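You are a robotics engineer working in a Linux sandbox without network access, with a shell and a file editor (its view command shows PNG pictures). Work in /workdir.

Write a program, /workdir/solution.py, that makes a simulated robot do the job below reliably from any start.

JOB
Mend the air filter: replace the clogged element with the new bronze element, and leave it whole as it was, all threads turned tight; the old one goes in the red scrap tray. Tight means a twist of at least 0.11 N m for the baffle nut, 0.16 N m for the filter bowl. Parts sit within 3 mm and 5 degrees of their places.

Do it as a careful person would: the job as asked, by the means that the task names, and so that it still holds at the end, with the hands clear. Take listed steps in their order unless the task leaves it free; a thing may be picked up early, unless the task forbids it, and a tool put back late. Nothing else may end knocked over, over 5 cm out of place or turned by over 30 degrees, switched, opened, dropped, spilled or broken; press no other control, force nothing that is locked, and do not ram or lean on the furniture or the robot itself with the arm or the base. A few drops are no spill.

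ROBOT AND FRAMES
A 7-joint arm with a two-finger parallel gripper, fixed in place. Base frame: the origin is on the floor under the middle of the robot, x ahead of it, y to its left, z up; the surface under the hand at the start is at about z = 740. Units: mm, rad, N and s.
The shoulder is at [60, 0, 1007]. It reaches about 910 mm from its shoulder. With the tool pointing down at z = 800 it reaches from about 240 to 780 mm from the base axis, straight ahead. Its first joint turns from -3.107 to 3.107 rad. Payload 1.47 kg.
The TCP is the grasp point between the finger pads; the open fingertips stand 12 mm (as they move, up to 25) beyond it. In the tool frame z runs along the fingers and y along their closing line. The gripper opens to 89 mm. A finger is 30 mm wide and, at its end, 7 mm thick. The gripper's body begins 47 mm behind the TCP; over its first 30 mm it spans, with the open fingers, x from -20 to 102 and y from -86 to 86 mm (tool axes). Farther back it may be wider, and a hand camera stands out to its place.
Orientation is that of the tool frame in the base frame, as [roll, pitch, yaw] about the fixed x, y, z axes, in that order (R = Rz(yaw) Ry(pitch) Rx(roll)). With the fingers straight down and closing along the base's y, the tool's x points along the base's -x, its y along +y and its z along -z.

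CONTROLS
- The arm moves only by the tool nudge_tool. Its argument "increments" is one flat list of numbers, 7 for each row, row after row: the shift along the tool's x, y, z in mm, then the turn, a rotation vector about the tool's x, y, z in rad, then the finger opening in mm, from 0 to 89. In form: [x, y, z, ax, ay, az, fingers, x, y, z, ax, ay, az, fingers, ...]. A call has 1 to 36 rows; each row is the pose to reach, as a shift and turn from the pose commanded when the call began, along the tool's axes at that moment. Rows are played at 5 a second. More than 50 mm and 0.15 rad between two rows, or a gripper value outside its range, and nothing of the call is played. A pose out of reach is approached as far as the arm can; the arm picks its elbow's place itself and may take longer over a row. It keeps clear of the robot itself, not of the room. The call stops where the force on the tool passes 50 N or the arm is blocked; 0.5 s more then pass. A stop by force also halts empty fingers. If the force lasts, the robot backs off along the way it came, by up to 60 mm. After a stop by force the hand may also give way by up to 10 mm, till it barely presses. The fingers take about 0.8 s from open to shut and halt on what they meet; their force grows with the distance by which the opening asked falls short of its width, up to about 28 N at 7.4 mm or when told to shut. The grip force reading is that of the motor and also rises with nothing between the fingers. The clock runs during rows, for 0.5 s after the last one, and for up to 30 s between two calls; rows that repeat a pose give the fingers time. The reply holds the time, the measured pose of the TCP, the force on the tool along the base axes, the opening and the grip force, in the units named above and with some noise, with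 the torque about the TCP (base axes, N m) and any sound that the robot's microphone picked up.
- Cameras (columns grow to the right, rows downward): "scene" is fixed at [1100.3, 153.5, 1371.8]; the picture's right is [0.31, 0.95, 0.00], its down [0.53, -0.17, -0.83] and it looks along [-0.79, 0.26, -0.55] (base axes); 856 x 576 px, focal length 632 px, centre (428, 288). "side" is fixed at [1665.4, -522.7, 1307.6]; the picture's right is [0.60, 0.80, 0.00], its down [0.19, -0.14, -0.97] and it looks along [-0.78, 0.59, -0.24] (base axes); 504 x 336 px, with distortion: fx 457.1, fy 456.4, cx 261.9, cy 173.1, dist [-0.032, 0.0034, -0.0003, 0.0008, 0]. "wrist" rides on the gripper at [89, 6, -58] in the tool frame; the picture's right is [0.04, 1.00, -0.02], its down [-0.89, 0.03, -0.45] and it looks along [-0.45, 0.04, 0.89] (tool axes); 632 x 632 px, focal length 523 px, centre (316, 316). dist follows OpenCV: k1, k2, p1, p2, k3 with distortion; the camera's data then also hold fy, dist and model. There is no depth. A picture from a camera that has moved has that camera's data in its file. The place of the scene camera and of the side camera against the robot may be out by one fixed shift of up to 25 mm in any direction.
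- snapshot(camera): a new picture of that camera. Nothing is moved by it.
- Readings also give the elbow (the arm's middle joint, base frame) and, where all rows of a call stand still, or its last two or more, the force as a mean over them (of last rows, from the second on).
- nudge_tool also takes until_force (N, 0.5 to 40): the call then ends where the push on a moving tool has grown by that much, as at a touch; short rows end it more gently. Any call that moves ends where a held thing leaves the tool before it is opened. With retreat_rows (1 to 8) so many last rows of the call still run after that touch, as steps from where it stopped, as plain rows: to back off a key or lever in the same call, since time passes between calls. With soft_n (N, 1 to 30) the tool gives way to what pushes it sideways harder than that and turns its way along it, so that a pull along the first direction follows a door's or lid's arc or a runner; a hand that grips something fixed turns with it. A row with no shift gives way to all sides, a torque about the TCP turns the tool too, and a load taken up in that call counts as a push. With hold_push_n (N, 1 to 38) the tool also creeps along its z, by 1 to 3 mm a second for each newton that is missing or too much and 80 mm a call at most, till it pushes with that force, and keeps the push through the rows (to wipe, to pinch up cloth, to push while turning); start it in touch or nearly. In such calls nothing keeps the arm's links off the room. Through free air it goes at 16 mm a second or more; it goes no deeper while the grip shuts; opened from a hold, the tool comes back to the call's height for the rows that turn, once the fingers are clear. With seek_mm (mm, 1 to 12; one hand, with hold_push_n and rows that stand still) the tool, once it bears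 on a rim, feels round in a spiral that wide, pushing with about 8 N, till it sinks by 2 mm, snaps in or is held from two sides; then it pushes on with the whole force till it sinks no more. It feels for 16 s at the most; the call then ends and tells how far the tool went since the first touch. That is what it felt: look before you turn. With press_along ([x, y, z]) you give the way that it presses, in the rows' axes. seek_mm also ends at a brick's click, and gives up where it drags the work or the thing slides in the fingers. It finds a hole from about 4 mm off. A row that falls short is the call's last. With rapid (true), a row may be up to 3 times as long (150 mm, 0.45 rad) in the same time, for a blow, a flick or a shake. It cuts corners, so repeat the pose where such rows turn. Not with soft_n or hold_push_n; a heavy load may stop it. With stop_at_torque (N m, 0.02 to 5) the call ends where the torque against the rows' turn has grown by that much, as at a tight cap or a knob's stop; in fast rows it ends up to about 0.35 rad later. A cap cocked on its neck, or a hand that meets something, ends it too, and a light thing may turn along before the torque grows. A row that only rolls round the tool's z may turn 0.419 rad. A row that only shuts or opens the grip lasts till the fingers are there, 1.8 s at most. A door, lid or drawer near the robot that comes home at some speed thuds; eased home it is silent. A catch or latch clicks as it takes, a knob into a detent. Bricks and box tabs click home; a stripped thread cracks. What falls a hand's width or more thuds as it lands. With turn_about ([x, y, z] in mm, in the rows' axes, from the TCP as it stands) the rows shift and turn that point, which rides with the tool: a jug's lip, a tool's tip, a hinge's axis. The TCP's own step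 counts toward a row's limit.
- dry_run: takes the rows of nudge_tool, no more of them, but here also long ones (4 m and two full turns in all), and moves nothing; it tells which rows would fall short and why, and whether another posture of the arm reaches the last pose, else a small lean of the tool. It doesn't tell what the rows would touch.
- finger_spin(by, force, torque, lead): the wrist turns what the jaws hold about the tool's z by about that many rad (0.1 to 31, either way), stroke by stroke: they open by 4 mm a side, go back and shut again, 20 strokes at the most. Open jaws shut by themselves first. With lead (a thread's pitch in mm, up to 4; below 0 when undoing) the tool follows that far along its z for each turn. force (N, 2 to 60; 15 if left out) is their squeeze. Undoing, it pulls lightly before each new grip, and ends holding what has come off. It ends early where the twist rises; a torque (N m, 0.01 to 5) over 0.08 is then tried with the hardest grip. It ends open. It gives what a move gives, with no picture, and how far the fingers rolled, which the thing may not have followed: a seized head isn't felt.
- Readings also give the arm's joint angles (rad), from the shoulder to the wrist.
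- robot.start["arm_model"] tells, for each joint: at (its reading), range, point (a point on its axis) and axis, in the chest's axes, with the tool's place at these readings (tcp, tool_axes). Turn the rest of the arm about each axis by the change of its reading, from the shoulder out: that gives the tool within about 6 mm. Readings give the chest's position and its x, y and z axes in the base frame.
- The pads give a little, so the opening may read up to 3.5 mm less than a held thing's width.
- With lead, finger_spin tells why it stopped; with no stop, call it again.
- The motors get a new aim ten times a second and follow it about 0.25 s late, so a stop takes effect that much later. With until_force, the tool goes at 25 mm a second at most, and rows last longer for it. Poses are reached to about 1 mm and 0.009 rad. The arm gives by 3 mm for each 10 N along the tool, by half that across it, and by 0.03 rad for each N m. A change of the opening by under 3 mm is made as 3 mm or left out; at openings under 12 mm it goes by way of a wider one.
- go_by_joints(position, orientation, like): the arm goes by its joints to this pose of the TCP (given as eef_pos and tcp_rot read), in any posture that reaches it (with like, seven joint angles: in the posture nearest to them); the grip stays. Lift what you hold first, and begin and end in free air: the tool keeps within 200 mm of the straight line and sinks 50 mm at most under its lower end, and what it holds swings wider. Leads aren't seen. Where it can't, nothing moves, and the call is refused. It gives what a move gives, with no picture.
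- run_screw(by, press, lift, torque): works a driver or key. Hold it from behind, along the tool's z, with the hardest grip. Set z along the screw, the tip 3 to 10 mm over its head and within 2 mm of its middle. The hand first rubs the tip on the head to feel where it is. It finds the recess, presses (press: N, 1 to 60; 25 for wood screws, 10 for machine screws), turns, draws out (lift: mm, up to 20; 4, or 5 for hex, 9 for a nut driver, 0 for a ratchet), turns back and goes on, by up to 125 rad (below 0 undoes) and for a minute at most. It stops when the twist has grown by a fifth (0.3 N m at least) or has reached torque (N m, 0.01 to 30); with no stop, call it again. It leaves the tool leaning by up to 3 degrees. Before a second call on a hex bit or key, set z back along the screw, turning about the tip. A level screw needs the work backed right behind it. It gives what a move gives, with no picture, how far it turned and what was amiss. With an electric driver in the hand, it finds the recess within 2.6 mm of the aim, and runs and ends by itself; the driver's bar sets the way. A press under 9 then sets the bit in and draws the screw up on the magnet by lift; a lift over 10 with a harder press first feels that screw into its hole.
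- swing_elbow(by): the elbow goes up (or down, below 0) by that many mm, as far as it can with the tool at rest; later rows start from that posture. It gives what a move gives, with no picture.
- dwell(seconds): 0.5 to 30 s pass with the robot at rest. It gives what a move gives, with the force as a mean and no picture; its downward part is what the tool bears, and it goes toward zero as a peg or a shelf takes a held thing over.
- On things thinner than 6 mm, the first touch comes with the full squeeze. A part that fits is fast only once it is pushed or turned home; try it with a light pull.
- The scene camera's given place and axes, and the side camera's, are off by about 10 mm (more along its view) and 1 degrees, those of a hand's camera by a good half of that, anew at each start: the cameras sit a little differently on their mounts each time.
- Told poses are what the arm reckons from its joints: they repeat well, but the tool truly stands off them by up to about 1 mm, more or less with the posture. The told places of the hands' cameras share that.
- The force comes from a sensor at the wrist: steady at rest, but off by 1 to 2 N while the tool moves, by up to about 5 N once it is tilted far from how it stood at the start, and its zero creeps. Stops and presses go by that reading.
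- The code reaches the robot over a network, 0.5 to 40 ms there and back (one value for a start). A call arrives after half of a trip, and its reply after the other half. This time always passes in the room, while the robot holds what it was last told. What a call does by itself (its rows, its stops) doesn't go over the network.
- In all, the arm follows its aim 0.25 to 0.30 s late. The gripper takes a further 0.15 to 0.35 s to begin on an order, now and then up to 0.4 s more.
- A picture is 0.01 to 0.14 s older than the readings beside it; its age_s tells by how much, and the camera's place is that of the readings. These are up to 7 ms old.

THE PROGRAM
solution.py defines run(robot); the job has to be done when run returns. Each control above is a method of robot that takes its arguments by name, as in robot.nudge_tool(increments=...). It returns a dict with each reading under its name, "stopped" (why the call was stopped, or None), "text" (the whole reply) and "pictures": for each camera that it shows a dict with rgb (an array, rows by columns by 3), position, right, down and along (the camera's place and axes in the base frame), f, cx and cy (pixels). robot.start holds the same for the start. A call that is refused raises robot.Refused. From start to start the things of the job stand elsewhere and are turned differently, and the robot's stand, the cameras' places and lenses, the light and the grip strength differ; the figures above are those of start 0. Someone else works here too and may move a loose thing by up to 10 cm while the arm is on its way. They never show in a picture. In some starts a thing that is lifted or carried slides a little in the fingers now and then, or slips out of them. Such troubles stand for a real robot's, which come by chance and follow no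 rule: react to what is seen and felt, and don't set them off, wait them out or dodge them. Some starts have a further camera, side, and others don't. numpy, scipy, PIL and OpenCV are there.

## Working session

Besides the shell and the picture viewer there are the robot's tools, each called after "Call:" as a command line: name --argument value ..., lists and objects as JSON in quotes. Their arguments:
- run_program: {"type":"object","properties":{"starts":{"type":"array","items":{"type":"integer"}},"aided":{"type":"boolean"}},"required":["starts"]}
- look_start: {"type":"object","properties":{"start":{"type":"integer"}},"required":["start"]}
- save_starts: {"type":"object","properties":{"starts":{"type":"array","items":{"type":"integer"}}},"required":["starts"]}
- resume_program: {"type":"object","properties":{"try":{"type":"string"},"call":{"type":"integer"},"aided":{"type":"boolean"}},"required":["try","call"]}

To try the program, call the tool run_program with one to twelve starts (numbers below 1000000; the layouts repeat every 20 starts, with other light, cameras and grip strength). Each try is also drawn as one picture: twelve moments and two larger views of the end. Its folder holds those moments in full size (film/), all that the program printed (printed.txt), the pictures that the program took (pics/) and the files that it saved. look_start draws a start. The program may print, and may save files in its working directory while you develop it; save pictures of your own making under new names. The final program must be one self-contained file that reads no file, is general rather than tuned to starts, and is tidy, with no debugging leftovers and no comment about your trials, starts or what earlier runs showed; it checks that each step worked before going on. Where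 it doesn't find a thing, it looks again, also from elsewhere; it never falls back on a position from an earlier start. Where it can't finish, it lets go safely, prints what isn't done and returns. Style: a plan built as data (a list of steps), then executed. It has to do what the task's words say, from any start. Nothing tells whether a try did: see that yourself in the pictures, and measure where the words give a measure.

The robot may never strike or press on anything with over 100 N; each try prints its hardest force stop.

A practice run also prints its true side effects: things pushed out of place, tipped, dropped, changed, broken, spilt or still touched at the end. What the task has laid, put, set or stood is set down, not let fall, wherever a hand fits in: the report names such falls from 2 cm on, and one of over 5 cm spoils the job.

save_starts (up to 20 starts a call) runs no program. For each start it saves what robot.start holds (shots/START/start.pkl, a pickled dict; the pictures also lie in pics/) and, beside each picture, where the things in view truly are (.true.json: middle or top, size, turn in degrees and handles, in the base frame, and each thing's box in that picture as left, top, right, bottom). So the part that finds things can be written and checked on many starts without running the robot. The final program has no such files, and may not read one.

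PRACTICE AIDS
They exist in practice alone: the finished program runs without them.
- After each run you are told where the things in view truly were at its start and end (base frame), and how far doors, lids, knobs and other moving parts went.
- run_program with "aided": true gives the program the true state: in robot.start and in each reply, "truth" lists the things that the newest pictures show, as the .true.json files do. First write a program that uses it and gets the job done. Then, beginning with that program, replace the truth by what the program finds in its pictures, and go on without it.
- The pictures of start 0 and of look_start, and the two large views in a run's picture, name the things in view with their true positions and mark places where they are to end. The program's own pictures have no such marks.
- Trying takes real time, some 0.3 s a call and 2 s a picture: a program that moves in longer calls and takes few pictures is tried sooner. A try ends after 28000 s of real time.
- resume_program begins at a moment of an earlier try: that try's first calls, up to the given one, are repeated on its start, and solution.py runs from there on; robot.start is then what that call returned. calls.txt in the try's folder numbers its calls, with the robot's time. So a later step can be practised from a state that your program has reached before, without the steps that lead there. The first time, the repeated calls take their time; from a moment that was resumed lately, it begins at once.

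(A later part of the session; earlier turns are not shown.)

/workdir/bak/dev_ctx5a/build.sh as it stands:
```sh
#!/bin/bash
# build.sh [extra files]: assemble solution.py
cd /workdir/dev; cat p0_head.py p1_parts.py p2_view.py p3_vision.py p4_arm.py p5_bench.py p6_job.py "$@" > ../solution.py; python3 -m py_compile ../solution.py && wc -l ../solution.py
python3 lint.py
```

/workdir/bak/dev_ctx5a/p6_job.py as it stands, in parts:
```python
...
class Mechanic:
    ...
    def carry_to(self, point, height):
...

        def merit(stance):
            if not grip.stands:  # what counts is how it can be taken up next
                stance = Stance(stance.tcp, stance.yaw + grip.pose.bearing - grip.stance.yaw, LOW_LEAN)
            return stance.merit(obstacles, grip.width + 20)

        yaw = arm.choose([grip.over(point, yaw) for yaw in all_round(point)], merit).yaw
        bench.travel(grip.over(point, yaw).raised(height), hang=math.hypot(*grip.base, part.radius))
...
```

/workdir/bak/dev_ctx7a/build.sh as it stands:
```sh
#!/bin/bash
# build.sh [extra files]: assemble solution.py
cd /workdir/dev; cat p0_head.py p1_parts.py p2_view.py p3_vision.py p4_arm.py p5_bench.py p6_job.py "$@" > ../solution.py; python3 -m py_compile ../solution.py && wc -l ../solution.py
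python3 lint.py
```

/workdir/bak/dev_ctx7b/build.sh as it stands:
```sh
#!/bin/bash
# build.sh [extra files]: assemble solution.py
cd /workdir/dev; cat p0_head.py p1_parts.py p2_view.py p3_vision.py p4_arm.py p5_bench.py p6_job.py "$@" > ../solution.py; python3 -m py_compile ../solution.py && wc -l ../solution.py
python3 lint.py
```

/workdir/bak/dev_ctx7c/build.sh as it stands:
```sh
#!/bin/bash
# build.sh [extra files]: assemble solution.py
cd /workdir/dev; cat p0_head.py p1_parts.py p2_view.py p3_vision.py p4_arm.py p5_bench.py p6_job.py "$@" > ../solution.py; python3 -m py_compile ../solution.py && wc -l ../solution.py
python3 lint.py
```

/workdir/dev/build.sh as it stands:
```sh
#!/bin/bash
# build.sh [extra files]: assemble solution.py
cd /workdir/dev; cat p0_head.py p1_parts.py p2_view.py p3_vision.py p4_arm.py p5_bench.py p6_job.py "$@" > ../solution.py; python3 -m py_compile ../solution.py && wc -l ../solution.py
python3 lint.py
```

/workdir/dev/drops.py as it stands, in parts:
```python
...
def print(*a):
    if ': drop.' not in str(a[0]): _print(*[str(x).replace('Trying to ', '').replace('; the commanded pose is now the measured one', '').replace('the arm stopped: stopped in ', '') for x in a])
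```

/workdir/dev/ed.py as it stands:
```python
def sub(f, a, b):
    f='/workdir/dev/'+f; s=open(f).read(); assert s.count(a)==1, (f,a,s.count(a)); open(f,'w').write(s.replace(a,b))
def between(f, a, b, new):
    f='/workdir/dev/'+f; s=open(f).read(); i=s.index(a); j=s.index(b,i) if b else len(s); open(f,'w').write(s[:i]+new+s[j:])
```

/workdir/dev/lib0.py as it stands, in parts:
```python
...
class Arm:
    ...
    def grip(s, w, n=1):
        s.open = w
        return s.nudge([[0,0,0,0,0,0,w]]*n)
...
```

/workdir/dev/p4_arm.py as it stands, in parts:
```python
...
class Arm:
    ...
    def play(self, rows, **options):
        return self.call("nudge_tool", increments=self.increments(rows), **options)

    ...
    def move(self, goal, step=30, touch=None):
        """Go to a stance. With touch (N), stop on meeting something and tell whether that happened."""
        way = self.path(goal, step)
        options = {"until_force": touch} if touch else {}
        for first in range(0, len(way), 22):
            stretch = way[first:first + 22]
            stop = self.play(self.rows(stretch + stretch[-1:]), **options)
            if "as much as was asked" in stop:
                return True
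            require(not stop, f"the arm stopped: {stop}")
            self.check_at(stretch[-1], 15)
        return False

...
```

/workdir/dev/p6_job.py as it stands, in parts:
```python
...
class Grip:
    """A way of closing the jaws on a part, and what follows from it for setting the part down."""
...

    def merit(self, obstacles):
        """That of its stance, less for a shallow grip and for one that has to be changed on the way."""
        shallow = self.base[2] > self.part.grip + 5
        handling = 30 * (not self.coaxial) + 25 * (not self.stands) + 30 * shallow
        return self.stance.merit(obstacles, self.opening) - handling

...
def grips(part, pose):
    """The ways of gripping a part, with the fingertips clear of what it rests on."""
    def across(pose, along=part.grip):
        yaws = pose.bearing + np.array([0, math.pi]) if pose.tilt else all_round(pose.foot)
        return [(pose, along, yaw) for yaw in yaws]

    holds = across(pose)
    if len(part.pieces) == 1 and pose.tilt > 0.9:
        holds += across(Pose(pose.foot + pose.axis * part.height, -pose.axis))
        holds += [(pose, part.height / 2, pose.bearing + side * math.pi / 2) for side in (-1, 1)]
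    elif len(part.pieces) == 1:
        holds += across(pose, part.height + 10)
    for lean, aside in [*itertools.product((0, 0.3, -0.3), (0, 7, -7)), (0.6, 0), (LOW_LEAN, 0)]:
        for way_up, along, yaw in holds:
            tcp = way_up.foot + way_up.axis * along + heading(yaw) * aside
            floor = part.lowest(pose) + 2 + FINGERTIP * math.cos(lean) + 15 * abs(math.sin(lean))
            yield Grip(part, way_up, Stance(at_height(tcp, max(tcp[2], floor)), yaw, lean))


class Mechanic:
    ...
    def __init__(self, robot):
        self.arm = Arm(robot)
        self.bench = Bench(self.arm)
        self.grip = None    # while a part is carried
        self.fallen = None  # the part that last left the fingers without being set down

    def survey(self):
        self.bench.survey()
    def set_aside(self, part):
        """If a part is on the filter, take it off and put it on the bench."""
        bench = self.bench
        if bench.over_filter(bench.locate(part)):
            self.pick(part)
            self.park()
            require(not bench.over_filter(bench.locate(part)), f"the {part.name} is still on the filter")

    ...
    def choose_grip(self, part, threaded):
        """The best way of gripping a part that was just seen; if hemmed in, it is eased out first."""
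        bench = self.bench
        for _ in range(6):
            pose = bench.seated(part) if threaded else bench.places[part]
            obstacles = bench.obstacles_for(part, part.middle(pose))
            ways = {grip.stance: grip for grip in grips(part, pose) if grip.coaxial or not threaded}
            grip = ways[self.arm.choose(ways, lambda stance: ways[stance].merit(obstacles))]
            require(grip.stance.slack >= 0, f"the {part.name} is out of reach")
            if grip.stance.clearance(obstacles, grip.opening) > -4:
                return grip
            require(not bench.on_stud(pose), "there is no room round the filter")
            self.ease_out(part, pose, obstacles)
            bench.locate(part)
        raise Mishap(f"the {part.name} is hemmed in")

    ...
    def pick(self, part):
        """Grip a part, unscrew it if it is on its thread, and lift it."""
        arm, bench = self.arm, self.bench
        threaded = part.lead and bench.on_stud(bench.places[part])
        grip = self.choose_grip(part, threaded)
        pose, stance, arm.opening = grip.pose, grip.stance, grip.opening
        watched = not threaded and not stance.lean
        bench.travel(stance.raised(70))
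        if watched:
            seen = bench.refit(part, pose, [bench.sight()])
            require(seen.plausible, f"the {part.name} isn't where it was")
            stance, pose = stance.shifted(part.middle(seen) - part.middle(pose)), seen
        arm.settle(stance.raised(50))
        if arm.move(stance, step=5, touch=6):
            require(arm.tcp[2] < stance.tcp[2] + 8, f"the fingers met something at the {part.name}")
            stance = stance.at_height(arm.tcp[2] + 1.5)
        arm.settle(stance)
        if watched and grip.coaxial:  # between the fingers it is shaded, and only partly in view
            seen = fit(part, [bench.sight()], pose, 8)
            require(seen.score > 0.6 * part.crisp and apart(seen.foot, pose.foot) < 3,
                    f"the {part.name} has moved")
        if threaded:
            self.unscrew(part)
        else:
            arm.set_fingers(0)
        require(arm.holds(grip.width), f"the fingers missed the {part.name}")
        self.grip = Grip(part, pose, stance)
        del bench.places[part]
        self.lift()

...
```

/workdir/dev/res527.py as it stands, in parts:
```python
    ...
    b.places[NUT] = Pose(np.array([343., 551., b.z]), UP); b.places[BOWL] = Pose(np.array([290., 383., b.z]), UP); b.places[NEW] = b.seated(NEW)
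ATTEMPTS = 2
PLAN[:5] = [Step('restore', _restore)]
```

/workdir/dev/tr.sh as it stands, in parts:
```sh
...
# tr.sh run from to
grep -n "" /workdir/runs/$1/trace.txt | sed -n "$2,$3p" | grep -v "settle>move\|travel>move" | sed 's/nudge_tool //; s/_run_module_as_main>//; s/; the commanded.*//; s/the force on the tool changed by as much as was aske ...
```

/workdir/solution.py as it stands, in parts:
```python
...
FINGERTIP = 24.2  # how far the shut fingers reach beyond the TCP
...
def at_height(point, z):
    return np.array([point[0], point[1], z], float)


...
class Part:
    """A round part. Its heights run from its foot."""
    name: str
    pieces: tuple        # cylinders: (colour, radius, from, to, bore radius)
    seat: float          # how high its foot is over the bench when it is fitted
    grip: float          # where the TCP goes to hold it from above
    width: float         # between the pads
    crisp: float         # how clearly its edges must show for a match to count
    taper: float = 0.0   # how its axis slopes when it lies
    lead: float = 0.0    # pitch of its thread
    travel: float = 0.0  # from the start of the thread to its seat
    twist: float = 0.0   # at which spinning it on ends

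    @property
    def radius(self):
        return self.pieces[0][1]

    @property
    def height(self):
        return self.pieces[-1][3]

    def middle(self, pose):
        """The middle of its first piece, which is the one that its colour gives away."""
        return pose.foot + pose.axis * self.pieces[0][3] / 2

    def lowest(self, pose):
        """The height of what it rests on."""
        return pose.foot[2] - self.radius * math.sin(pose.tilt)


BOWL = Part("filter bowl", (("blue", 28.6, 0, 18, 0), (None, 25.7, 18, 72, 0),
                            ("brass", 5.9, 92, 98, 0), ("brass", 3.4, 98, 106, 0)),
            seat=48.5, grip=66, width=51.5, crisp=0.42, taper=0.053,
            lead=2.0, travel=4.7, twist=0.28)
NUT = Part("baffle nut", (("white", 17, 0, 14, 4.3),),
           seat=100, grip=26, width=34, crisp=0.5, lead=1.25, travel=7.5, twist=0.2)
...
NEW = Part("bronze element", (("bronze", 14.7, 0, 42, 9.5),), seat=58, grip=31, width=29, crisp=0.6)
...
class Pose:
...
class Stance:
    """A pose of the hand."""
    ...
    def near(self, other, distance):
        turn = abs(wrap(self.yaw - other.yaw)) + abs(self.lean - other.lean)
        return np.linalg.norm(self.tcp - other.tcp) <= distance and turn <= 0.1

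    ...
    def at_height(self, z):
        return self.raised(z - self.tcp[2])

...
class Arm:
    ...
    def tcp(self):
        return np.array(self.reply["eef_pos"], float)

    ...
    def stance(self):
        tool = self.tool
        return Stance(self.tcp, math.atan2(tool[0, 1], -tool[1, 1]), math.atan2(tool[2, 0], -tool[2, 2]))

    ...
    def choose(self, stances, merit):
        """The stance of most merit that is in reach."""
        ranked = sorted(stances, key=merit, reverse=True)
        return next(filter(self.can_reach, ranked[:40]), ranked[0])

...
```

```bash
cd /workdir/dev && python3 - <<'E'
from ed import *
sub('p6_job.py', '''    def merit(self, obstacles):
        """That of its stance''', '''    @property
    def bite(self):
        """How much of the part's length lies between the pads."""
        spine = self.pose.foot + np.arange(0.5, self.part.height)[:, None] * self.pose.axis
        x, _, z = ((spine - self.stance.tcp) @ self.stance.tool).T
        return np.sum((abs(x) < 12) & (-15 < z) & (z < FINGERTIP))

    def merit(self, obstacles):
        """That of its stance''')
sub('p6_job.py', '''            yield Grip(part, way_up, Stance(at_height(tcp, max(tcp[2], floor)), yaw, lean))
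''', '''            grip = Grip(part, way_up, Stance(at_height(tcp, max(tcp[2], floor)), yaw, lean))
            if grip.bite >= 8:
                yield grip
''')
sub('p6_job.py', '''        self.fallen = None  # the part that last left the fingers without being set down
''', '''        self.fallen = None  # the part that last left the fingers without being set down
        self.misses = []    # the stances that failed to get hold of a part
''')
sub('p6_job.py', '''        bench = self.bench
        for _ in range(6):
''', '''        def merit(stance):
            return ways[stance].merit(obstacles) - 150 * sum(stance.near(miss, 9) for miss in self.misses)

        bench = self.bench
        for _ in range(6):
''')
sub('p6_job.py', '''self.arm.choose(ways, lambda stance: ways[stance].merit(obstacles))''', '''self.arm.choose(ways, merit)''')
sub('p6_job.py', '''        watched = not threaded and not stance.lean
''', '''        watched = not threaded and not stance.lean
        self.misses.append(stance)  # until it has worked
''')
sub('p6_job.py', '''        self.grip = Grip(part, pose, stance)
        del''', '''        self.misses.pop()
        self.grip = Grip(part, pose, stance)
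        del''')
E
./build.sh && cd .. && python3 - <<'E'
from solution import *
import collections
for part in (NUT, NEW, BOWL):
    for tilt in (0, 0.4, 0.8, 1.2, math.pi/2 + part.taper):
        ax = np.array([math.sin(tilt), 0, math.cos(tilt)])
        pose = Pose(np.array([400, 200, 740 + part.radius*math.sin(tilt)]), ax)
        g = list(grips(part, pose))
        c = collections.Counter((round(x.stance.lean,1), 'end' if x.width != part.width else 'st' if x.stands else 'lie') for x in g)
        print(part.name, round(tilt,1), len(g), sum(x.coaxial for x in g), dict(c))
E
cd dev; sed -i 's/^ATTEMPTS = 2/ATTEMPTS = 10/' res527.py; ./build.sh debug.py res527.py
```

```text
1373 ../solution.py
baffle nut 0 420 60 {(0, 'st'): 180, (0.3, 'st'): 120, (-0.3, 'st'): 120}
baffle nut 0.4 30 0 {(0, 'st'): 8, (0.3, 'st'): 9, (-0.3, 'st'): 6, (-0.3, 'lie'): 3, (0.6, 'st'): 2, (-0.6, 'st'): 2}
baffle nut 0.8 20 0 {(0, 'lie'): 2, (0, 'st'): 2, (0.3, 'st'): 4, (0.3, 'lie'): 2, (-0.3, 'st'): 4, (-0.3, 'lie'): 2, (0.6, 'st'): 2, (-0.6, 'st'): 2}
baffle nut 1.2 34 0 {(0, 'end'): 6, (0, 'lie'): 4, (0.3, 'end'): 6, (0.3, 'lie'): 2, (-0.3, 'end'): 6, (-0.3, 'st'): 1, (-0.3, 'lie'): 1, (0.6, 'st'): 1, (0.6, 'lie'): 1, (0.6, 'end'): 2, (-0.6, 'st'): 1, (-0.6, 'lie'): 1, (-0.6, 'end'): 2}
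baffle nut 1.6 30 0 {(0, 'end'): 6, (0.3, 'end'): 6, (0.3, 'lie'): 2, (-0.3, 'end'): 6, (-0.3, 'lie'): 2, (0.6, 'lie'): 2, (0.6, 'end'): 2, (-0.6, 'st'): 2, (-0.6, 'end'): 2}
bronze element 0 660 60 {(0, 'st'): 180, (0.3, 'st'): 180, (-0.3, 'st'): 180, (0.6, 'st'): 60, (-0.6, 'st'): 60}
bronze element 0.4 38 0 {(0, 'st'): 10, (0.3, 'st'): 11, (-0.3, 'st'): 6, (-0.3, 'lie'): 5, (0.6, 'st'): 3, (-0.6, 'st'): 2, (-0.6, 'lie'): 1}
bronze element 0.8 32 0 {(0, 'st'): 4, (0, 'lie'): 4, (0.3, 'lie'): 4, (0.3, 'st'): 5, (-0.3, 'st'): 5, (-0.3, 'lie'): 4, (0.6, 'lie'): 1, (0.6, 'st'): 2, (-0.6, 'st'): 2, (-0.6, 'lie'): 1}
bronze element 1.2 66 0 {(0, 'lie'): 12, (0, 'end'): 6, (0.3, 'lie'): 12, (0.3, 'end'): 6, (-0.3, 'st'): 3, (-0.3, 'lie'): 9, (-0.3, 'end'): 6, (0.6, 'lie'): 3, (0.6, 'st'): 1, (0.6, 'end'): 2, (-0.6, 'st'): 1, (-0.6, 'lie'): 3, (-0.6, 'end'): 2}
bronze element 1.6 66 0 {(0, 'lie'): 12, (0, 'end'): 6, (0.3, 'lie'): 12, (0.3, 'end'): 6, (-0.3, 'lie'): 12, (-0.3, 'end'): 6, (0.6, 'lie'): 4, (0.6, 'end'): 2, (-0.6, 'st'): 2, (-0.6, 'lie'): 2, (-0.6, 'end'): 2}
filter bowl 0 330 30 {(0, 'st'): 90, (0.3, 'st'): 90, (-0.3, 'st'): 90, (0.6, 'st'): 30, (-0.6, 'st'): 30}
filter bowl 0.4 22 0 {(0, 'st'): 6, (0.3, 'st'): 6, (-0.3, 'st'): 3, (-0.3, 'lie'): 3, (0.6, 'st'): 2, (-0.6, 'st'): 1, (-0.6, 'lie'): 1}
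filter bowl 0.8 22 0 {(0, 'st'): 3, (0, 'lie'): 3, (0.3, 'lie'): 3, (0.3, 'st'): 3, (-0.3, 'st'): 3, (-0.3, 'lie'): 3, (0.6, 'lie'): 1, (0.6, 'st'): 1, (-0.6, 'st'): 1, (-0.6, 'lie'): 1}
filter bowl 1.2 22 0 {(0, 'lie'): 6, (0.3, 'lie'): 6, (-0.3, 'st'): 3, (-0.3, 'lie'): 3, (0.6, 'lie'): 1, (0.6, 'st'): 1, (-0.6, 'st'): 1, (-0.6, 'lie'): 1}
filter bowl 1.6 22 0 {(0, 'lie'): 6, (0.3, 'lie'): 6, (-0.3, 'lie'): 6, (0.6, 'lie'): 2, (-0.6, 'st'): 1, (-0.6, 'lie'): 1}
1450 ../solution.py
```

Call:
resume_program --try "070_start527" --call 307 --aided true

```text
start 527: the program ran to its end; ended at 1263 s after 278 calls; force stops 0; side effects: none; picture: runs/073_start527/film.png
truly, at the start (base frame, mm): bronze element middle [189.0, 540.0, 767.0], turned 128.0 degrees; baffle nut middle [143.0, 466.0, 855.0], turned -37.0 degrees; filter bowl middle [143.0, 466.0, 848.0], turned 114.0 degrees; clogged element middle [143.0, 466.0, 825.0], turned 1.0 degrees; red scrap tray top [421.0, 537.0, 750.0], turned 46.0 degrees
truly, at the end (base frame, mm): bronze element middle [143.0, 467.0, 825.0], turned 55.0 degrees; baffle nut middle [143.0, 466.0, 853.0], turned -98.0 degrees; filter bowl middle [143.0, 466.0, 848.0], turned 21.0 degrees; clogged element middle [421.0, 536.0, 771.0], turned -22.0 degrees; red scrap tray top [421.0, 537.0, 750.0], turned 46.0 degrees; scrap tray middle [421.0, 537.0, 761.0], turned 46.0 degrees; filter leaflet middle [217.0, 774.0, 879.0], turned 4.0 degrees; blue hose plug middle [795.0, 552.0, 754.0], turned 49.0 degrees; yellow hose plug middle [809.0, 614.0, 754.0], turned 56.0 degrees
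Trying to screw the baffle nut on tight: the fingers met something at the baffle nut.
Trying to screw the baffle nut on tight: the fingers met something at the baffle nut.
MOVED baffle nut [343. 551. 764.] [326. 546. 764.] tilt 90 t 703.4 tcp [357.8 570.6 961.8]
Trying to screw the baffle nut on tight: the arm stopped: stopped in row 5: the held thing left the tool; the commanded pose is now the measured one.
   in hand baffle nut [-1.2 -0.5  2.7] tilt 18 t 877.0
The filter is mended.
filter err [-147.3   83.1] z err -57.3 time 1263.2 pics 32
```

```bash
cd /workdir && grep -v "   fit\|settle>move\|travel>move\|raise_elbow\|nip_up" runs/073_start527/trace.txt | sed 's/nudge_tool //; s/; the commanded.*//; s/the force on the tool changed by as much as was asked/TOUCH/; s/until_force/uf/; s/ j \[.*\] ln/ ln/' | cut -c1-150 | head -120
```

```text
   picture 0 wrist mount>set_aside>locate
   picture 1 wrist set_aside>locate>examine
   picture 2 wrist set_aside>locate>examine
652.1 take>pick>move {'uf': 6} [339.6 562.9  49. ] w 47.1 0.1 F [0.2, -1.0, 3.4] Tz -0.0 ln-0.3  stopped in row 9: TOUCH
653.9 withdraw>let_go>move  [340.2 561.7 118.9] w 47.1 0.0 F [0.9, -0.4, 1.1] Tz -0.0 ln-0.3  
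   picture 3 wrist mount>set_aside>locate
671.0 take>pick>move {'uf': 6} [339.4 563.5  49. ] w 46.7 0.1 F [0.0, -0.5, 3.4] Tz -0.0 ln0.3  stopped in row 9: TOUCH
672.8 withdraw>let_go>move  [340.  562.5 118.1] w 46.7 0.1 F [1.5, -0.7, 0.8] Tz -0.0 ln0.3  
   picture 4 wrist mount>set_aside>locate
690.6 choose_grip>ease_out>move {'uf': 2} [342.6 550.9  66.6] w 0.0 22.6 F [0.7, -0.4, 0.8] Tz 0.0 ln0.0  
692.7 choose_grip>ease_out>move {'uf': 2} [342.  549.9  58.3] w 0.0 22.4 F [0.6, -0.5, 1.1] Tz 0.0 ln0.0  stopped in row 8: TOUCH
696.8 pick>choose_grip>ease_out {'hold_push_n': 3} [298.4 538.9  56.1] w 0.0 22.7 F [0.5, -0.5, 0.9] Tz 0.0 ln0.0  
      
698.8 choose_grip>ease_out>move  [298.8 539.2 116.8] w 0.0 23.1 F [1.1, -0.5, 0.9] Tz 0.0 ln0.0  
   picture 5 wrist pick>choose_grip>locate
MOVED baffle nut [343. 551. 764.] [326. 546. 764.] tilt 90 t 703.4 tcp [357.8 570.6 961.8]
715.7 take>pick>move {'uf': 6} [324.5 558.1  30.6] w 47.1 0.0 F [1.2, -0.7, 1.5] Tz -0.0 ln-0.3  
718.3 take>pick>set_fingers  [325.3 557.5  30.6] w 34.0 28.3 F [1.0, -0.8, 1.2] Tz -0.0 ln-0.3  
720.0 pick>lift>move {'uf': 15} [324.8 557.4  50.9] w 34.0 27.8 F [0.7, -0.5, 0.9] Tz -0.0 ln-0.3  
   picture 6 wrist park>set_down>carry_to
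735.9 park>set_down>move {'uf': 5} [193.6 598.3  58.9] w 34.0 27.9 F [0.7, -1.0, -0.1] Tz -0.0 ln-0.3  
740.8 park>set_down>move {'uf': 3} [193.6 598.   30.6] w 34.0 28.3 F [0.6, -1.1, 1.1] Tz -0.0 ln-0.3  stopped in row 22: TOUCH
742.2 set_down>let_go>set_fingers  [193.6 598.   30.5] w 54.5 0.1 F [0.6, -0.5, 0.5] Tz 0.0 ln-0.3  
743.9 set_down>let_go>move  [193.9 598.4 100.7] w 54.5 0.0 F [0.4, -0.7, 0.3] Tz -0.0 ln-0.3  
   picture 7 wrist mount>take>locate
   picture 8 wrist take>locate>examine
   picture 9 wrist take>locate>examine
777.0 take>pick>move {'uf': 6} [202.  594.8  32. ] w 47.1 0.2 F [0.4, -0.7, 0.0] Tz -0.0 ln-0.6  
779.3 take>pick>set_fingers  [201.9 594.7  32.1] w 34.0 28.2 F [0.4, -0.9, 0.1] Tz -0.0 ln-0.6  
781.1 pick>lift>move {'uf': 15} [201.6 594.5  51.8] w 34.0 27.5 F [1.0, -1.1, -0.5] Tz -0.0 ln-0.6  
   picture 10 wrist park>set_down>carry_to
   in hand baffle nut [ 0.3 -0.   1. ] tilt 180 t 795.6
801.2 park>set_down>move {'uf': 5} [182.9 595.3  56.4] w 34.0 28.2 F [0.4, -1.0, -0.8] Tz -0.1 ln1.0  
806.4 park>set_down>move {'uf': 3} [183.1 595.8  26.4] w 34.0 28.0 F [0.3, -0.7, -0.3] Tz -0.1 ln1.0  stopped in row 23: TOUCH
807.5 set_down>let_go>set_fingers  [183.  595.8  26.4] w 54.5 0.0 F [0.4, -0.8, -0.8] Tz -0.1 ln1.0  
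809.2 set_down>let_go>move  [182.8 595.2  96.4] w 54.5 0.1 F [0.7, -0.6, -0.8] Tz -0.0 ln1.0  
   picture 11 wrist mount>take>locate
   picture 12 wrist mount>take>pick
830.1 take>pick>move {'uf': 6} [167.4 598.7  26. ] w 58.0 0.1 F [0.9, -0.6, 0.6] Tz 0.0 ln0.0  
   picture 13 wrist mount>take>pick
832.6 take>pick>set_fingers  [168.6 599.2  26.5] w 34.7 27.5 F [1.0, -0.5, 0.8] Tz 0.0 ln-0.0  
834.4 pick>lift>move {'uf': 15} [168.5 599.6  46.6] w 34.7 27.9 F [0.9, -0.6, 0.5] Tz 0.0 ln0.0  
838.4 withdraw>let_go>set_fingers  [161.7 567.3 166.5] w 20.0 0.1 F [0.8, -0.7, 0.9] Tz 0.0 ln0.0  
840.1 withdraw>let_go>move  [161.8 567.2 236.2] w 20.0 0.0 F [0.9, -0.7, 0.6] Tz 0.0 ln0.0  
   picture 14 wrist mount>set_aside>locate
   picture 15 wrist set_aside>locate>examine
   picture 16 wrist set_aside>locate>examine
864.3 take>pick>move {'uf': 6} [191.6 532.9  36.4] w 47.1 0.0 F [1.2, -0.7, 1.0] Tz -0.0 ln-0.3  
866.6 take>pick>set_fingers  [191.9 532.4  36.2] w 34.7 28.1 F [1.2, -0.5, 1.1] Tz -0.0 ln-0.3  
868.4 pick>lift>move {'uf': 15} [192.2 532.3  55.9] w 34.7 28.5 F [1.0, -0.5, 0.9] Tz -0.0 ln-0.3  
   picture 17 wrist park>set_down>carry_to
   in hand baffle nut [-1.2 -0.5  2.7] tilt 18 t 877.0
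882.6 park>set_down>move {'uf': 5} [258.1 574.8  58.9] w 34.7 27.7 F [0.6, -0.7, 0.8] Tz 0.0 ln-0.3  
886.8 park>set_down>move {'uf': 3} [258.3 574.6  35.8] w 34.7 27.6 F [0.7, -0.7, 0.9] Tz 0.0 ln-0.3  stopped in row 18: TOUCH
888.0 set_down>let_go>set_fingers  [258.3 574.6  35.8] w 54.7 0.0 F [0.6, -0.7, 1.0] Tz 0.0 ln-0.3  
889.7 set_down>let_go>move  [258.1 574.9 105.9] w 54.7 0.2 F [0.5, -0.4, 0.7] Tz 0.0 ln-0.3  
   picture 18 wrist mount>take>locate
   picture 19 wrist mount>take>pick
906.6 take>pick>move {'uf': 6} [267.8 575.1  25.8] w 57.5 0.0 F [0.7, -0.6, 0.6] Tz 0.0 ln0.0  
   picture 20 wrist mount>take>pick
910.5 take>pick>set_fingers  [267.5 574.1  26.1] w 35.2 27.8 F [1.2, -0.8, 0.6] Tz 0.0 ln-0.0  
912.3 pick>lift>move {'uf': 15} [267.4 574.5  45.8] w 35.2 27.1 F [1.0, -0.8, 0.3] Tz 0.0 ln-0.0  
   picture 21 wrist mount>lower_onto_filter>carry_to
   in hand baffle nut [0.4 0.5 0. ] tilt 1 t 918.1
920.0 mount>lower_onto_filter>move {'uf': 4} [142.3 466.4 146.1] w 34.5 25.2 F [0.8, -0.8, 0.4] Tz 0.0 ln0.0  
925.2 mount>lower_onto_filter>move {'uf': 3} [142.7 465.8 133.5] w 34.5 25.7 F [0.7, -0.3, 0.6] Tz 0.0 ln-0.0  stopped in row 14: TOUCH
926.8 mount>lower_onto_filter {'hold_push_n': 6} [142.7 465.8 133.5] w 34.5 26.1 F [0.3, -3.5, 6.3] Tz 0.0 ln-0.0  
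      mean force: [0.32, -3.02, 5.55]
980.2 finger_spin mount>tighten>spin {'by': 12.5, 'force': 28, 'lead': 1.25, 'torque': 0.2} [142.7 466.3 131.8] w 51.5 0.1 F [0.7, -0.6, 0.7] Tz 0.0 l
1027.4 finger_spin mount>tighten>spin {'by': 12.5, 'force': 28, 'lead': 1.25, 'torque': 0.2} [142.4 466.3 128.5] w 51.5 0.2 F [0.9, -0.6, 0.9] Tz 0.0 
1078.8 finger_spin mount>tighten>spin {'by': 12.5, 'force': 28, 'lead': 1.25, 'torque': 0.2} [143.1 466.  125.9] w 51.5 0.0 F [0.4, -0.6, 0.9] Tz 0.0 
1098.1 finger_spin mount>tighten>spin {'by': 12.5, 'force': 28, 'lead': 1.25, 'torque': 0.2} [142.2 466.4 125.5] w 52.4 0.0 F [0.4, -0.4, 0.8] Tz 0.0 
1109.5 mount>let_go>move  [142.4 466.7 195.4] w 45.5 0.1 F [0.3, -0.4, 0.9] Tz 0.0 ln-0.0  
   picture 22 wrist mount>check_seat
   picture 23 wrist mount>check_seat
   picture 24 wrist mount>set_aside>locate
   picture 25 wrist mount>take>pick
1138.9 take>pick>move {'uf': 6} [289.7 382.5  66.8] w 75.9 0.1 F [0.6, -0.5, 1.1] Tz 0.0 ln0.0  
   picture 26 wrist mount>take>pick
1144.1 take>pick>set_fingers  [289.9 382.6  65.8] w 52.4 27.7 F [0.5, -0.1, 0.9] Tz 0.0 ln-0.0  
1145.8 pick>lift>move {'uf': 15} [290.1 382.9  85.6] w 52.4 27.2 F [0.3, -0.2, 0.1] Tz 0.0 ln-0.0  
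   picture 27 wrist mount>lower_onto_filter>carry_to
   in hand filter bowl [ 0.9  0.1 -0.7] tilt 0 t 1151.3
1155.3 mount>lower_onto_filter>move {'uf': 4} [143.2 465.3 131.7] w 52.4 27.3 F [0.3, -0.3, 0.4] Tz 0.0 ln-0.0  
1159.6 mount>lower_onto_filter>move {'uf': 3} [142.5 465.9 119.1] w 52.4 27.3 F [0.5, -0.4, 0.7] Tz 0.0 ln-0.0  stopped in row 14: TOUCH
1161.2 mount>lower_onto_filter {'hold_push_n': 6} [142.5 465.9 119.1] w 52.4 27.0 F [-0.1, -2.2, 5.2] Tz 0.0 ln-0.0  
      mean force: [0.05, -2.29, 4.99]
1213.9 finger_spin mount>tighten>spin {'by': 12.5, 'force': 28, 'lead': 2.0, 'torque': 0.28} [142.7 466.5 116.2] w 65.5 0.0 F [0.5, 0.0, 0.8] Tz 0.0 l
1234.7 finger_spin mount>tighten>spin {'by': 12.5, 'force': 28, 'lead': 2.0, 'torque': 0.28} [142.1 465.5 114.4] w 66.0 0.1 F [0.5, 0.1, 0.9] Tz 0.0 l
1242.6 mount>let_go>move  [141.9 465.4 184.8] w 63.2 0.0 F [0.3, -0.2, 1.1] Tz 0.0 ln0.0  
   picture 28 wrist mount>check_seat
   picture 29 wrist mount>check_seat
   picture 30 wrist scrap>locate_tray
   picture 31 wrist scrap>locate
```

```bash
cd /workdir && dev/build.sh && mkdir -p bak/dev_ctx8b && cp dev/p*.py bak/dev_ctx8b/ && cp solution.py bak/solution_ctx8b.py && grep -c -i "truth\|debug\|pickle" solution.py
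```

```text
1373 ../solution.py
0
```

Call:
run_program --starts '[532,533,534,535,536,537,538,539,540,541,542,543]' --aided false

```text
start 532: the program ran to its end; ended at 950 s after 319 calls; force stops 0; side effects: none; picture: runs/074_start532/film.png
truly, at the start (base frame, mm): bronze element middle [541.0, 429.0, 752.0], turned 148.0 degrees; baffle nut middle [301.0, 619.0, 838.0], turned -53.0 degrees; filter bowl middle [301.0, 619.0, 832.0], turned -53.0 degrees; clogged element middle [301.0, 619.0, 810.0], turned -53.0 degrees; red scrap tray top [314.0, 450.0, 735.0], turned 26.0 degrees
truly, at the end (base frame, mm): bronze element middle [301.0, 620.0, 810.0], turned -47.0 degrees; baffle nut middle [301.0, 619.0, 838.0], turned 9.0 degrees; filter bowl middle [301.0, 619.0, 832.0], turned -1.0 degrees; clogged element middle [315.0, 447.0, 756.0], turned -38.0 degrees; red scrap tray top [314.0, 450.0, 735.0], turned 26.0 degrees; scrap tray middle [314.0, 450.0, 746.0], turned 26.0 degrees; filter leaflet middle [515.0, 717.0, 864.0], turned -53.0 degrees
The filter is mended.

start 533: the program ran to its end; ended at 1039 s after 408 calls; force stops 0; side effects: none; picture: runs/074_start533/film.png
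truly, at the start (base frame, mm): bronze element middle [258.0, 408.0, 752.0], turned -63.0 degrees; baffle nut middle [24.0, 504.0, 838.0], turned 6.0 degrees; filter bowl middle [24.0, 504.0, 833.0], turned 161.0 degrees; clogged element middle [24.0, 504.0, 810.0], turned 6.0 degrees; red scrap tray top [183.0, 547.0, 735.0], turned 127.0 degrees; scrap tray middle [183.0, 547.0, 746.0], turned 127.0 degrees
truly, at the end (base frame, mm): bronze element middle [24.0, 505.0, 810.0], turned 126.0 degrees; baffle nut middle [24.0, 504.0, 838.0], turned 100.0 degrees; filter bowl middle [24.0, 504.0, 832.0], turned 81.0 degrees; clogged element middle [182.0, 546.0, 756.0], turned -4.0 degrees; red scrap tray top [183.0, 547.0, 735.0], turned 127.0 degrees; scrap tray middle [183.0, 547.0, 746.0], turned 127.0 degrees; filter leaflet middle [38.0, 816.0, 864.0], turned -4.0 degrees
Trying to seat the bronze element: the arm stopped: stopped in row 5: the held thing left the tool; the commanded pose is now the measured one.
Trying to screw the filter bowl on tight: the filter bowl isn't where it was.
Trying to screw the filter bowl on tight: the filter bowl doesn't go on.
The filter is mended.

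start 534: the program ran to its end; ended at 863 s after 308 calls; force stops 0; side effects: none; picture: runs/074_start534/film.png
truly, at the start (base frame, mm): bronze element middle [259.0, 451.0, 758.0], turned -33.0 degrees; baffle nut middle [32.0, 465.0, 845.0], turned -57.0 degrees; filter bowl middle [32.0, 465.0, 838.0], turned 7.0 degrees; clogged element middle [32.0, 465.0, 816.0], turned 7.0 degrees; red scrap tray top [179.0, 526.0, 741.0], turned -160.0 degrees
truly, at the end (base frame, mm): bronze element middle [32.0, 464.0, 816.0], turned -20.0 degrees; baffle nut middle [32.0, 465.0, 844.0], turned -171.0 degrees; filter bowl middle [32.0, 465.0, 839.0], turned -86.0 degrees; clogged element middle [179.0, 525.0, 762.0], turned -9.0 degrees; red scrap tray top [179.0, 526.0, 741.0], turned -160.0 degrees; scrap tray middle [179.0, 526.0, 752.0], turned -160.0 degrees; filter leaflet middle [-14.0, 773.0, 870.0], turned -1.0 degrees
The filter is mended.

start 535: the program ran to its end; ended at 925 s after 339 calls; force stops 0; side effects: none; picture: runs/074_start535/film.png
truly, at the start (base frame, mm): bronze element middle [325.0, 548.0, 755.0], turned 4.0 degrees; baffle nut middle [146.0, 520.0, 841.0], turned 2.0 degrees; filter bowl middle [146.0, 520.0, 837.0], turned -172.0 degrees; clogged element middle [146.0, 520.0, 813.0], turned 2.0 degrees; red scrap tray top [349.0, 453.0, 738.0], turned -169.0 degrees; scrap tray middle [349.0, 453.0, 749.0], turned -169.0 degrees; filter leaflet middle [155.0, 747.0, 867.0], turned 17.0 degrees
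truly, at the end (base frame, mm): bronze element middle [145.0, 521.0, 813.0], turned -26.0 degrees; baffle nut middle [146.0, 520.0, 841.0], turned -101.0 degrees; filter bowl middle [146.0, 520.0, 836.0], turned 86.0 degrees; clogged element middle [349.0, 451.0, 759.0], turned -9.0 degrees; red scrap tray top [349.0, 453.0, 738.0], turned -169.0 degrees; scrap tray middle [349.0, 453.0, 749.0], turned -169.0 degrees; filter leaflet middle [155.0, 747.0, 867.0], turned 17.0 degrees
Trying to screw the filter bowl on tight: the filter bowl isn't where it was.
The filter is mended.

start 536: the program ran to its end; ended at 881 s after 351 calls; force stops 0; side effects: none; picture: runs/074_start536/film.png
truly, at the start (base frame, mm): bronze element middle [506.0, 467.0, 764.0], turned -21.0 degrees; baffle nut middle [111.0, 465.0, 852.0], turned 151.0 degrees; filter bowl middle [111.0, 465.0, 846.0], turned -95.0 degrees; clogged element middle [111.0, 465.0, 822.0], turned -1.0 degrees; red scrap tray top [359.0, 541.0, 747.0], turned -106.0 degrees
truly, at the end (base frame, mm): bronze element middle [111.0, 465.0, 822.0], turned 16.0 degrees; baffle nut middle [111.0, 465.0, 850.0], turned -69.0 degrees; filter bowl middle [111.0, 465.0, 844.0], turned -5.0 degrees; clogged element middle [360.0, 540.0, 768.0], turned -13.0 degrees; red scrap tray top [359.0, 541.0, 747.0], turned -106.0 degrees; scrap tray middle [359.0, 541.0, 758.0], turned -106.0 degrees; filter leaflet middle [189.0, 778.0, 876.0], turned -3.0 degrees; yellow hose plug middle [756.0, 653.0, 751.0], turned 49.0 degrees
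Trying to screw the baffle nut on tight: the baffle nut has moved.
The filter is mended.

start 537: the program ran to its end; ended at 890 s after 320 calls; force stops 0; side effects: none; picture: runs/074_start537/film.png
truly, at the start (base frame, mm): bronze element middle [161.0, 364.0, 767.0], turned 115.0 degrees; baffle nut middle [100.0, 472.0, 853.0], turned 96.0 degrees; filter bowl middle [100.0, 472.0, 848.0], turned 101.0 degrees; clogged element middle [100.0, 472.0, 825.0], turned 7.0 degrees; red scrap tray top [253.0, 431.0, 750.0], turned 100.0 degrees; scrap tray middle [253.0, 431.0, 761.0], turned 100.0 degrees
truly, at the end (base frame, mm): bronze element middle [100.0, 472.0, 825.0], turned 70.0 degrees; baffle nut middle [100.0, 472.0, 853.0], turned 171.0 degrees; filter bowl middle [100.0, 472.0, 847.0], turned -39.0 degrees; clogged element middle [253.0, 431.0, 771.0], turned -24.0 degrees; red scrap tray top [253.0, 431.0, 750.0], turned 100.0 degrees; scrap tray middle [253.0, 431.0, 761.0], turned 100.0 degrees; filter leaflet middle [288.0, 749.0, 878.0], turned 8.0 degrees
Trying to seat the bronze element: the bronze element isn't where it was.
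The filter is mended.

start 538: the program ran to its end; ended at 945 s after 343 calls; force stops 0; side effects: none; picture: runs/074_start538/film.png
truly, at the start (base frame, mm): bronze element middle [375.0, 338.0, 759.0], turned 174.0 degrees; baffle nut middle [67.0, 458.0, 845.0], turned 5.0 degrees; filter bowl middle [67.0, 458.0, 840.0], turned 74.0 degrees; clogged element middle [67.0, 458.0, 817.0], turned 5.0 degrees; red scrap tray top [229.0, 440.0, 742.0], turned -7.0 degrees
truly, at the end (base frame, mm): bronze element middle [67.0, 459.0, 817.0], turned -122.0 degrees; baffle nut middle [67.0, 458.0, 845.0], turned 87.0 degrees; filter bowl middle [67.0, 458.0, 839.0], turned -17.0 degrees; clogged element middle [231.0, 440.0, 763.0], turned -31.0 degrees; red scrap tray top [229.0, 440.0, 742.0], turned -7.0 degrees; scrap tray middle [229.0, 440.0, 753.0], turned -7.0 degrees; filter leaflet middle [65.0, 675.0, 871.0], turned 11.0 degrees
The filter is mended.

start 539: the program ran to its end; ended at 876 s after 321 calls; force stops 0; side effects: none; picture: runs/074_start539/film.png
truly, at the start (base frame, mm): bronze element middle [563.0, 392.0, 756.0], turned 51.0 degrees; baffle nut middle [177.0, 461.0, 844.0], turned -3.0 degrees; filter bowl middle [177.0, 461.0, 837.0], turned -12.0 degrees; clogged element middle [177.0, 461.0, 814.0], turned -12.0 degrees; red scrap tray top [431.0, 491.0, 739.0], turned -117.0 degrees
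truly, at the end (base frame, mm): bronze element middle [178.0, 461.0, 814.0], turned 89.0 degrees; baffle nut middle [177.0, 461.0, 842.0], turned -107.0 degrees; filter bowl middle [177.0, 461.0, 837.0], turned -104.0 degrees; clogged element middle [431.0, 491.0, 760.0], turned -23.0 degrees; red scrap tray top [431.0, 491.0, 739.0], turned -117.0 degrees; scrap tray middle [431.0, 491.0, 750.0], turned -117.0 degrees; filter leaflet middle [425.0, 756.0, 868.0], turned -12.0 degrees; yellow hose plug middle [822.0, 461.0, 743.0], turned 85.0 degrees
The filter is mended.

start 540: the program ran to its end; ended at 894 s after 372 calls; force stops 0; side effects: none; picture: runs/074_start540/film.png
truly, at the start (base frame, mm): bronze element middle [691.0, 326.0, 761.0], turned -160.0 degrees; baffle nut middle [323.0, 412.0, 848.0], turned -100.0 degrees; filter bowl middle [323.0, 412.0, 843.0], turned -110.0 degrees; clogged element middle [323.0, 412.0, 819.0], turned -11.0 degrees; red scrap tray top [519.0, 391.0, 744.0], turned 157.0 degrees
truly, at the end (base frame, mm): bronze element middle [323.0, 413.0, 819.0], turned -130.0 degrees; baffle nut middle [323.0, 412.0, 847.0], turned 141.0 degrees; filter bowl middle [323.0, 412.0, 841.0], turned 161.0 degrees; clogged element middle [519.0, 390.0, 765.0], turned -17.0 degrees; red scrap tray top [519.0, 391.0, 744.0], turned 157.0 degrees; scrap tray middle [519.0, 391.0, 755.0], turned 157.0 degrees; filter leaflet middle [491.0, 687.0, 873.0], turned 1.0 degrees
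Trying to screw the baffle nut on tight: the baffle nut has moved.
The filter is mended.

start 541: the program ran to its end; ended at 862 s after 311 calls; force stops 0; side effects: none; picture: runs/074_start541/film.png
truly, at the start (base frame, mm): bronze element middle [260.0, 496.0, 766.0], turned 6.0 degrees; baffle nut middle [109.0, 443.0, 855.0], turned -107.0 degrees; filter bowl middle [109.0, 443.0, 847.0], turned -3.0 degrees; clogged element middle [109.0, 443.0, 824.0], turned -3.0 degrees; red scrap tray top [313.0, 372.0, 749.0], turned -91.0 degrees; scrap tray middle [313.0, 372.0, 760.0], turned -91.0 degrees
truly, at the end (base frame, mm): bronze element middle [108.0, 444.0, 824.0], turned 0.0 degrees; baffle nut middle [109.0, 443.0, 852.0], turned -38.0 degrees; filter bowl middle [109.0, 443.0, 847.0], turned 82.0 degrees; clogged element middle [313.0, 373.0, 770.0], turned -42.0 degrees; red scrap tray top [313.0, 372.0, 749.0], turned -91.0 degrees; scrap tray middle [313.0, 372.0, 760.0], turned -91.0 degrees; filter leaflet middle [344.0, 734.0, 878.0], turned -14.0 degrees
The filter is mended.

start 542: the program ran to its end; ended at 925 s after 327 calls; force stops 0; side effects: none; picture: runs/074_start542/film.png
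truly, at the start (base frame, mm): bronze element middle [550.0, 323.0, 760.0], turned -51.0 degrees; baffle nut middle [252.0, 475.0, 846.0], turned -10.0 degrees; filter bowl middle [252.0, 475.0, 841.0], turned 75.0 degrees; clogged element middle [252.0, 475.0, 818.0], turned -10.0 degrees; red scrap tray top [420.0, 438.0, 743.0], turned -135.0 degrees; scrap tray middle [420.0, 438.0, 754.0], turned -135.0 degrees
truly, at the end (base frame, mm): bronze element middle [252.0, 475.0, 818.0], turned -16.0 degrees; baffle nut middle [252.0, 475.0, 846.0], turned 63.0 degrees; filter bowl middle [252.0, 475.0, 841.0], turned -18.0 degrees; clogged element middle [420.0, 437.0, 764.0], turned -27.0 degrees; red scrap tray top [420.0, 438.0, 743.0], turned -135.0 degrees; scrap tray middle [420.0, 438.0, 754.0], turned -135.0 degrees; filter leaflet middle [329.0, 756.0, 872.0], turned -22.0 degrees
The filter is mended.

start 543: the program ran to its end; ended at 999 s after 376 calls; force stops 0; side effects: none; picture: runs/074_start543/film.png
truly, at the start (base frame, mm): bronze element middle [23.0, 556.0, 765.0], turned 81.0 degrees; baffle nut middle [-11.0, 471.0, 851.0], turned 15.0 degrees; filter bowl middle [-11.0, 471.0, 846.0], turned -80.0 degrees; clogged element middle [-11.0, 471.0, 823.0], turned 15.0 degrees; red scrap tray top [226.0, 494.0, 748.0], turned 96.0 degrees; scrap tray middle [226.0, 494.0, 759.0], turned 96.0 degrees; filter leaflet middle [-69.0, 734.0, 876.0], turned 25.0 degrees
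truly, at the end (base frame, mm): bronze element middle [-11.0, 471.0, 823.0], turned 87.0 degrees; baffle nut middle [-11.0, 471.0, 851.0], turned 143.0 degrees; filter bowl middle [-11.0, 471.0, 845.0], turned -178.0 degrees; clogged element middle [226.0, 493.0, 769.0], turned -23.0 degrees; red scrap tray top [226.0, 494.0, 748.0], turned 96.0 degrees; scrap tray middle [226.0, 494.0, 759.0], turned 96.0 degrees; filter leaflet middle [-69.0, 734.0, 876.0], turned 25.0 degrees
The filter is mended.
```

```bash
cd /workdir; cmp solution.py bak/solution_ctx8b.py && echo same
```

```text
same
```

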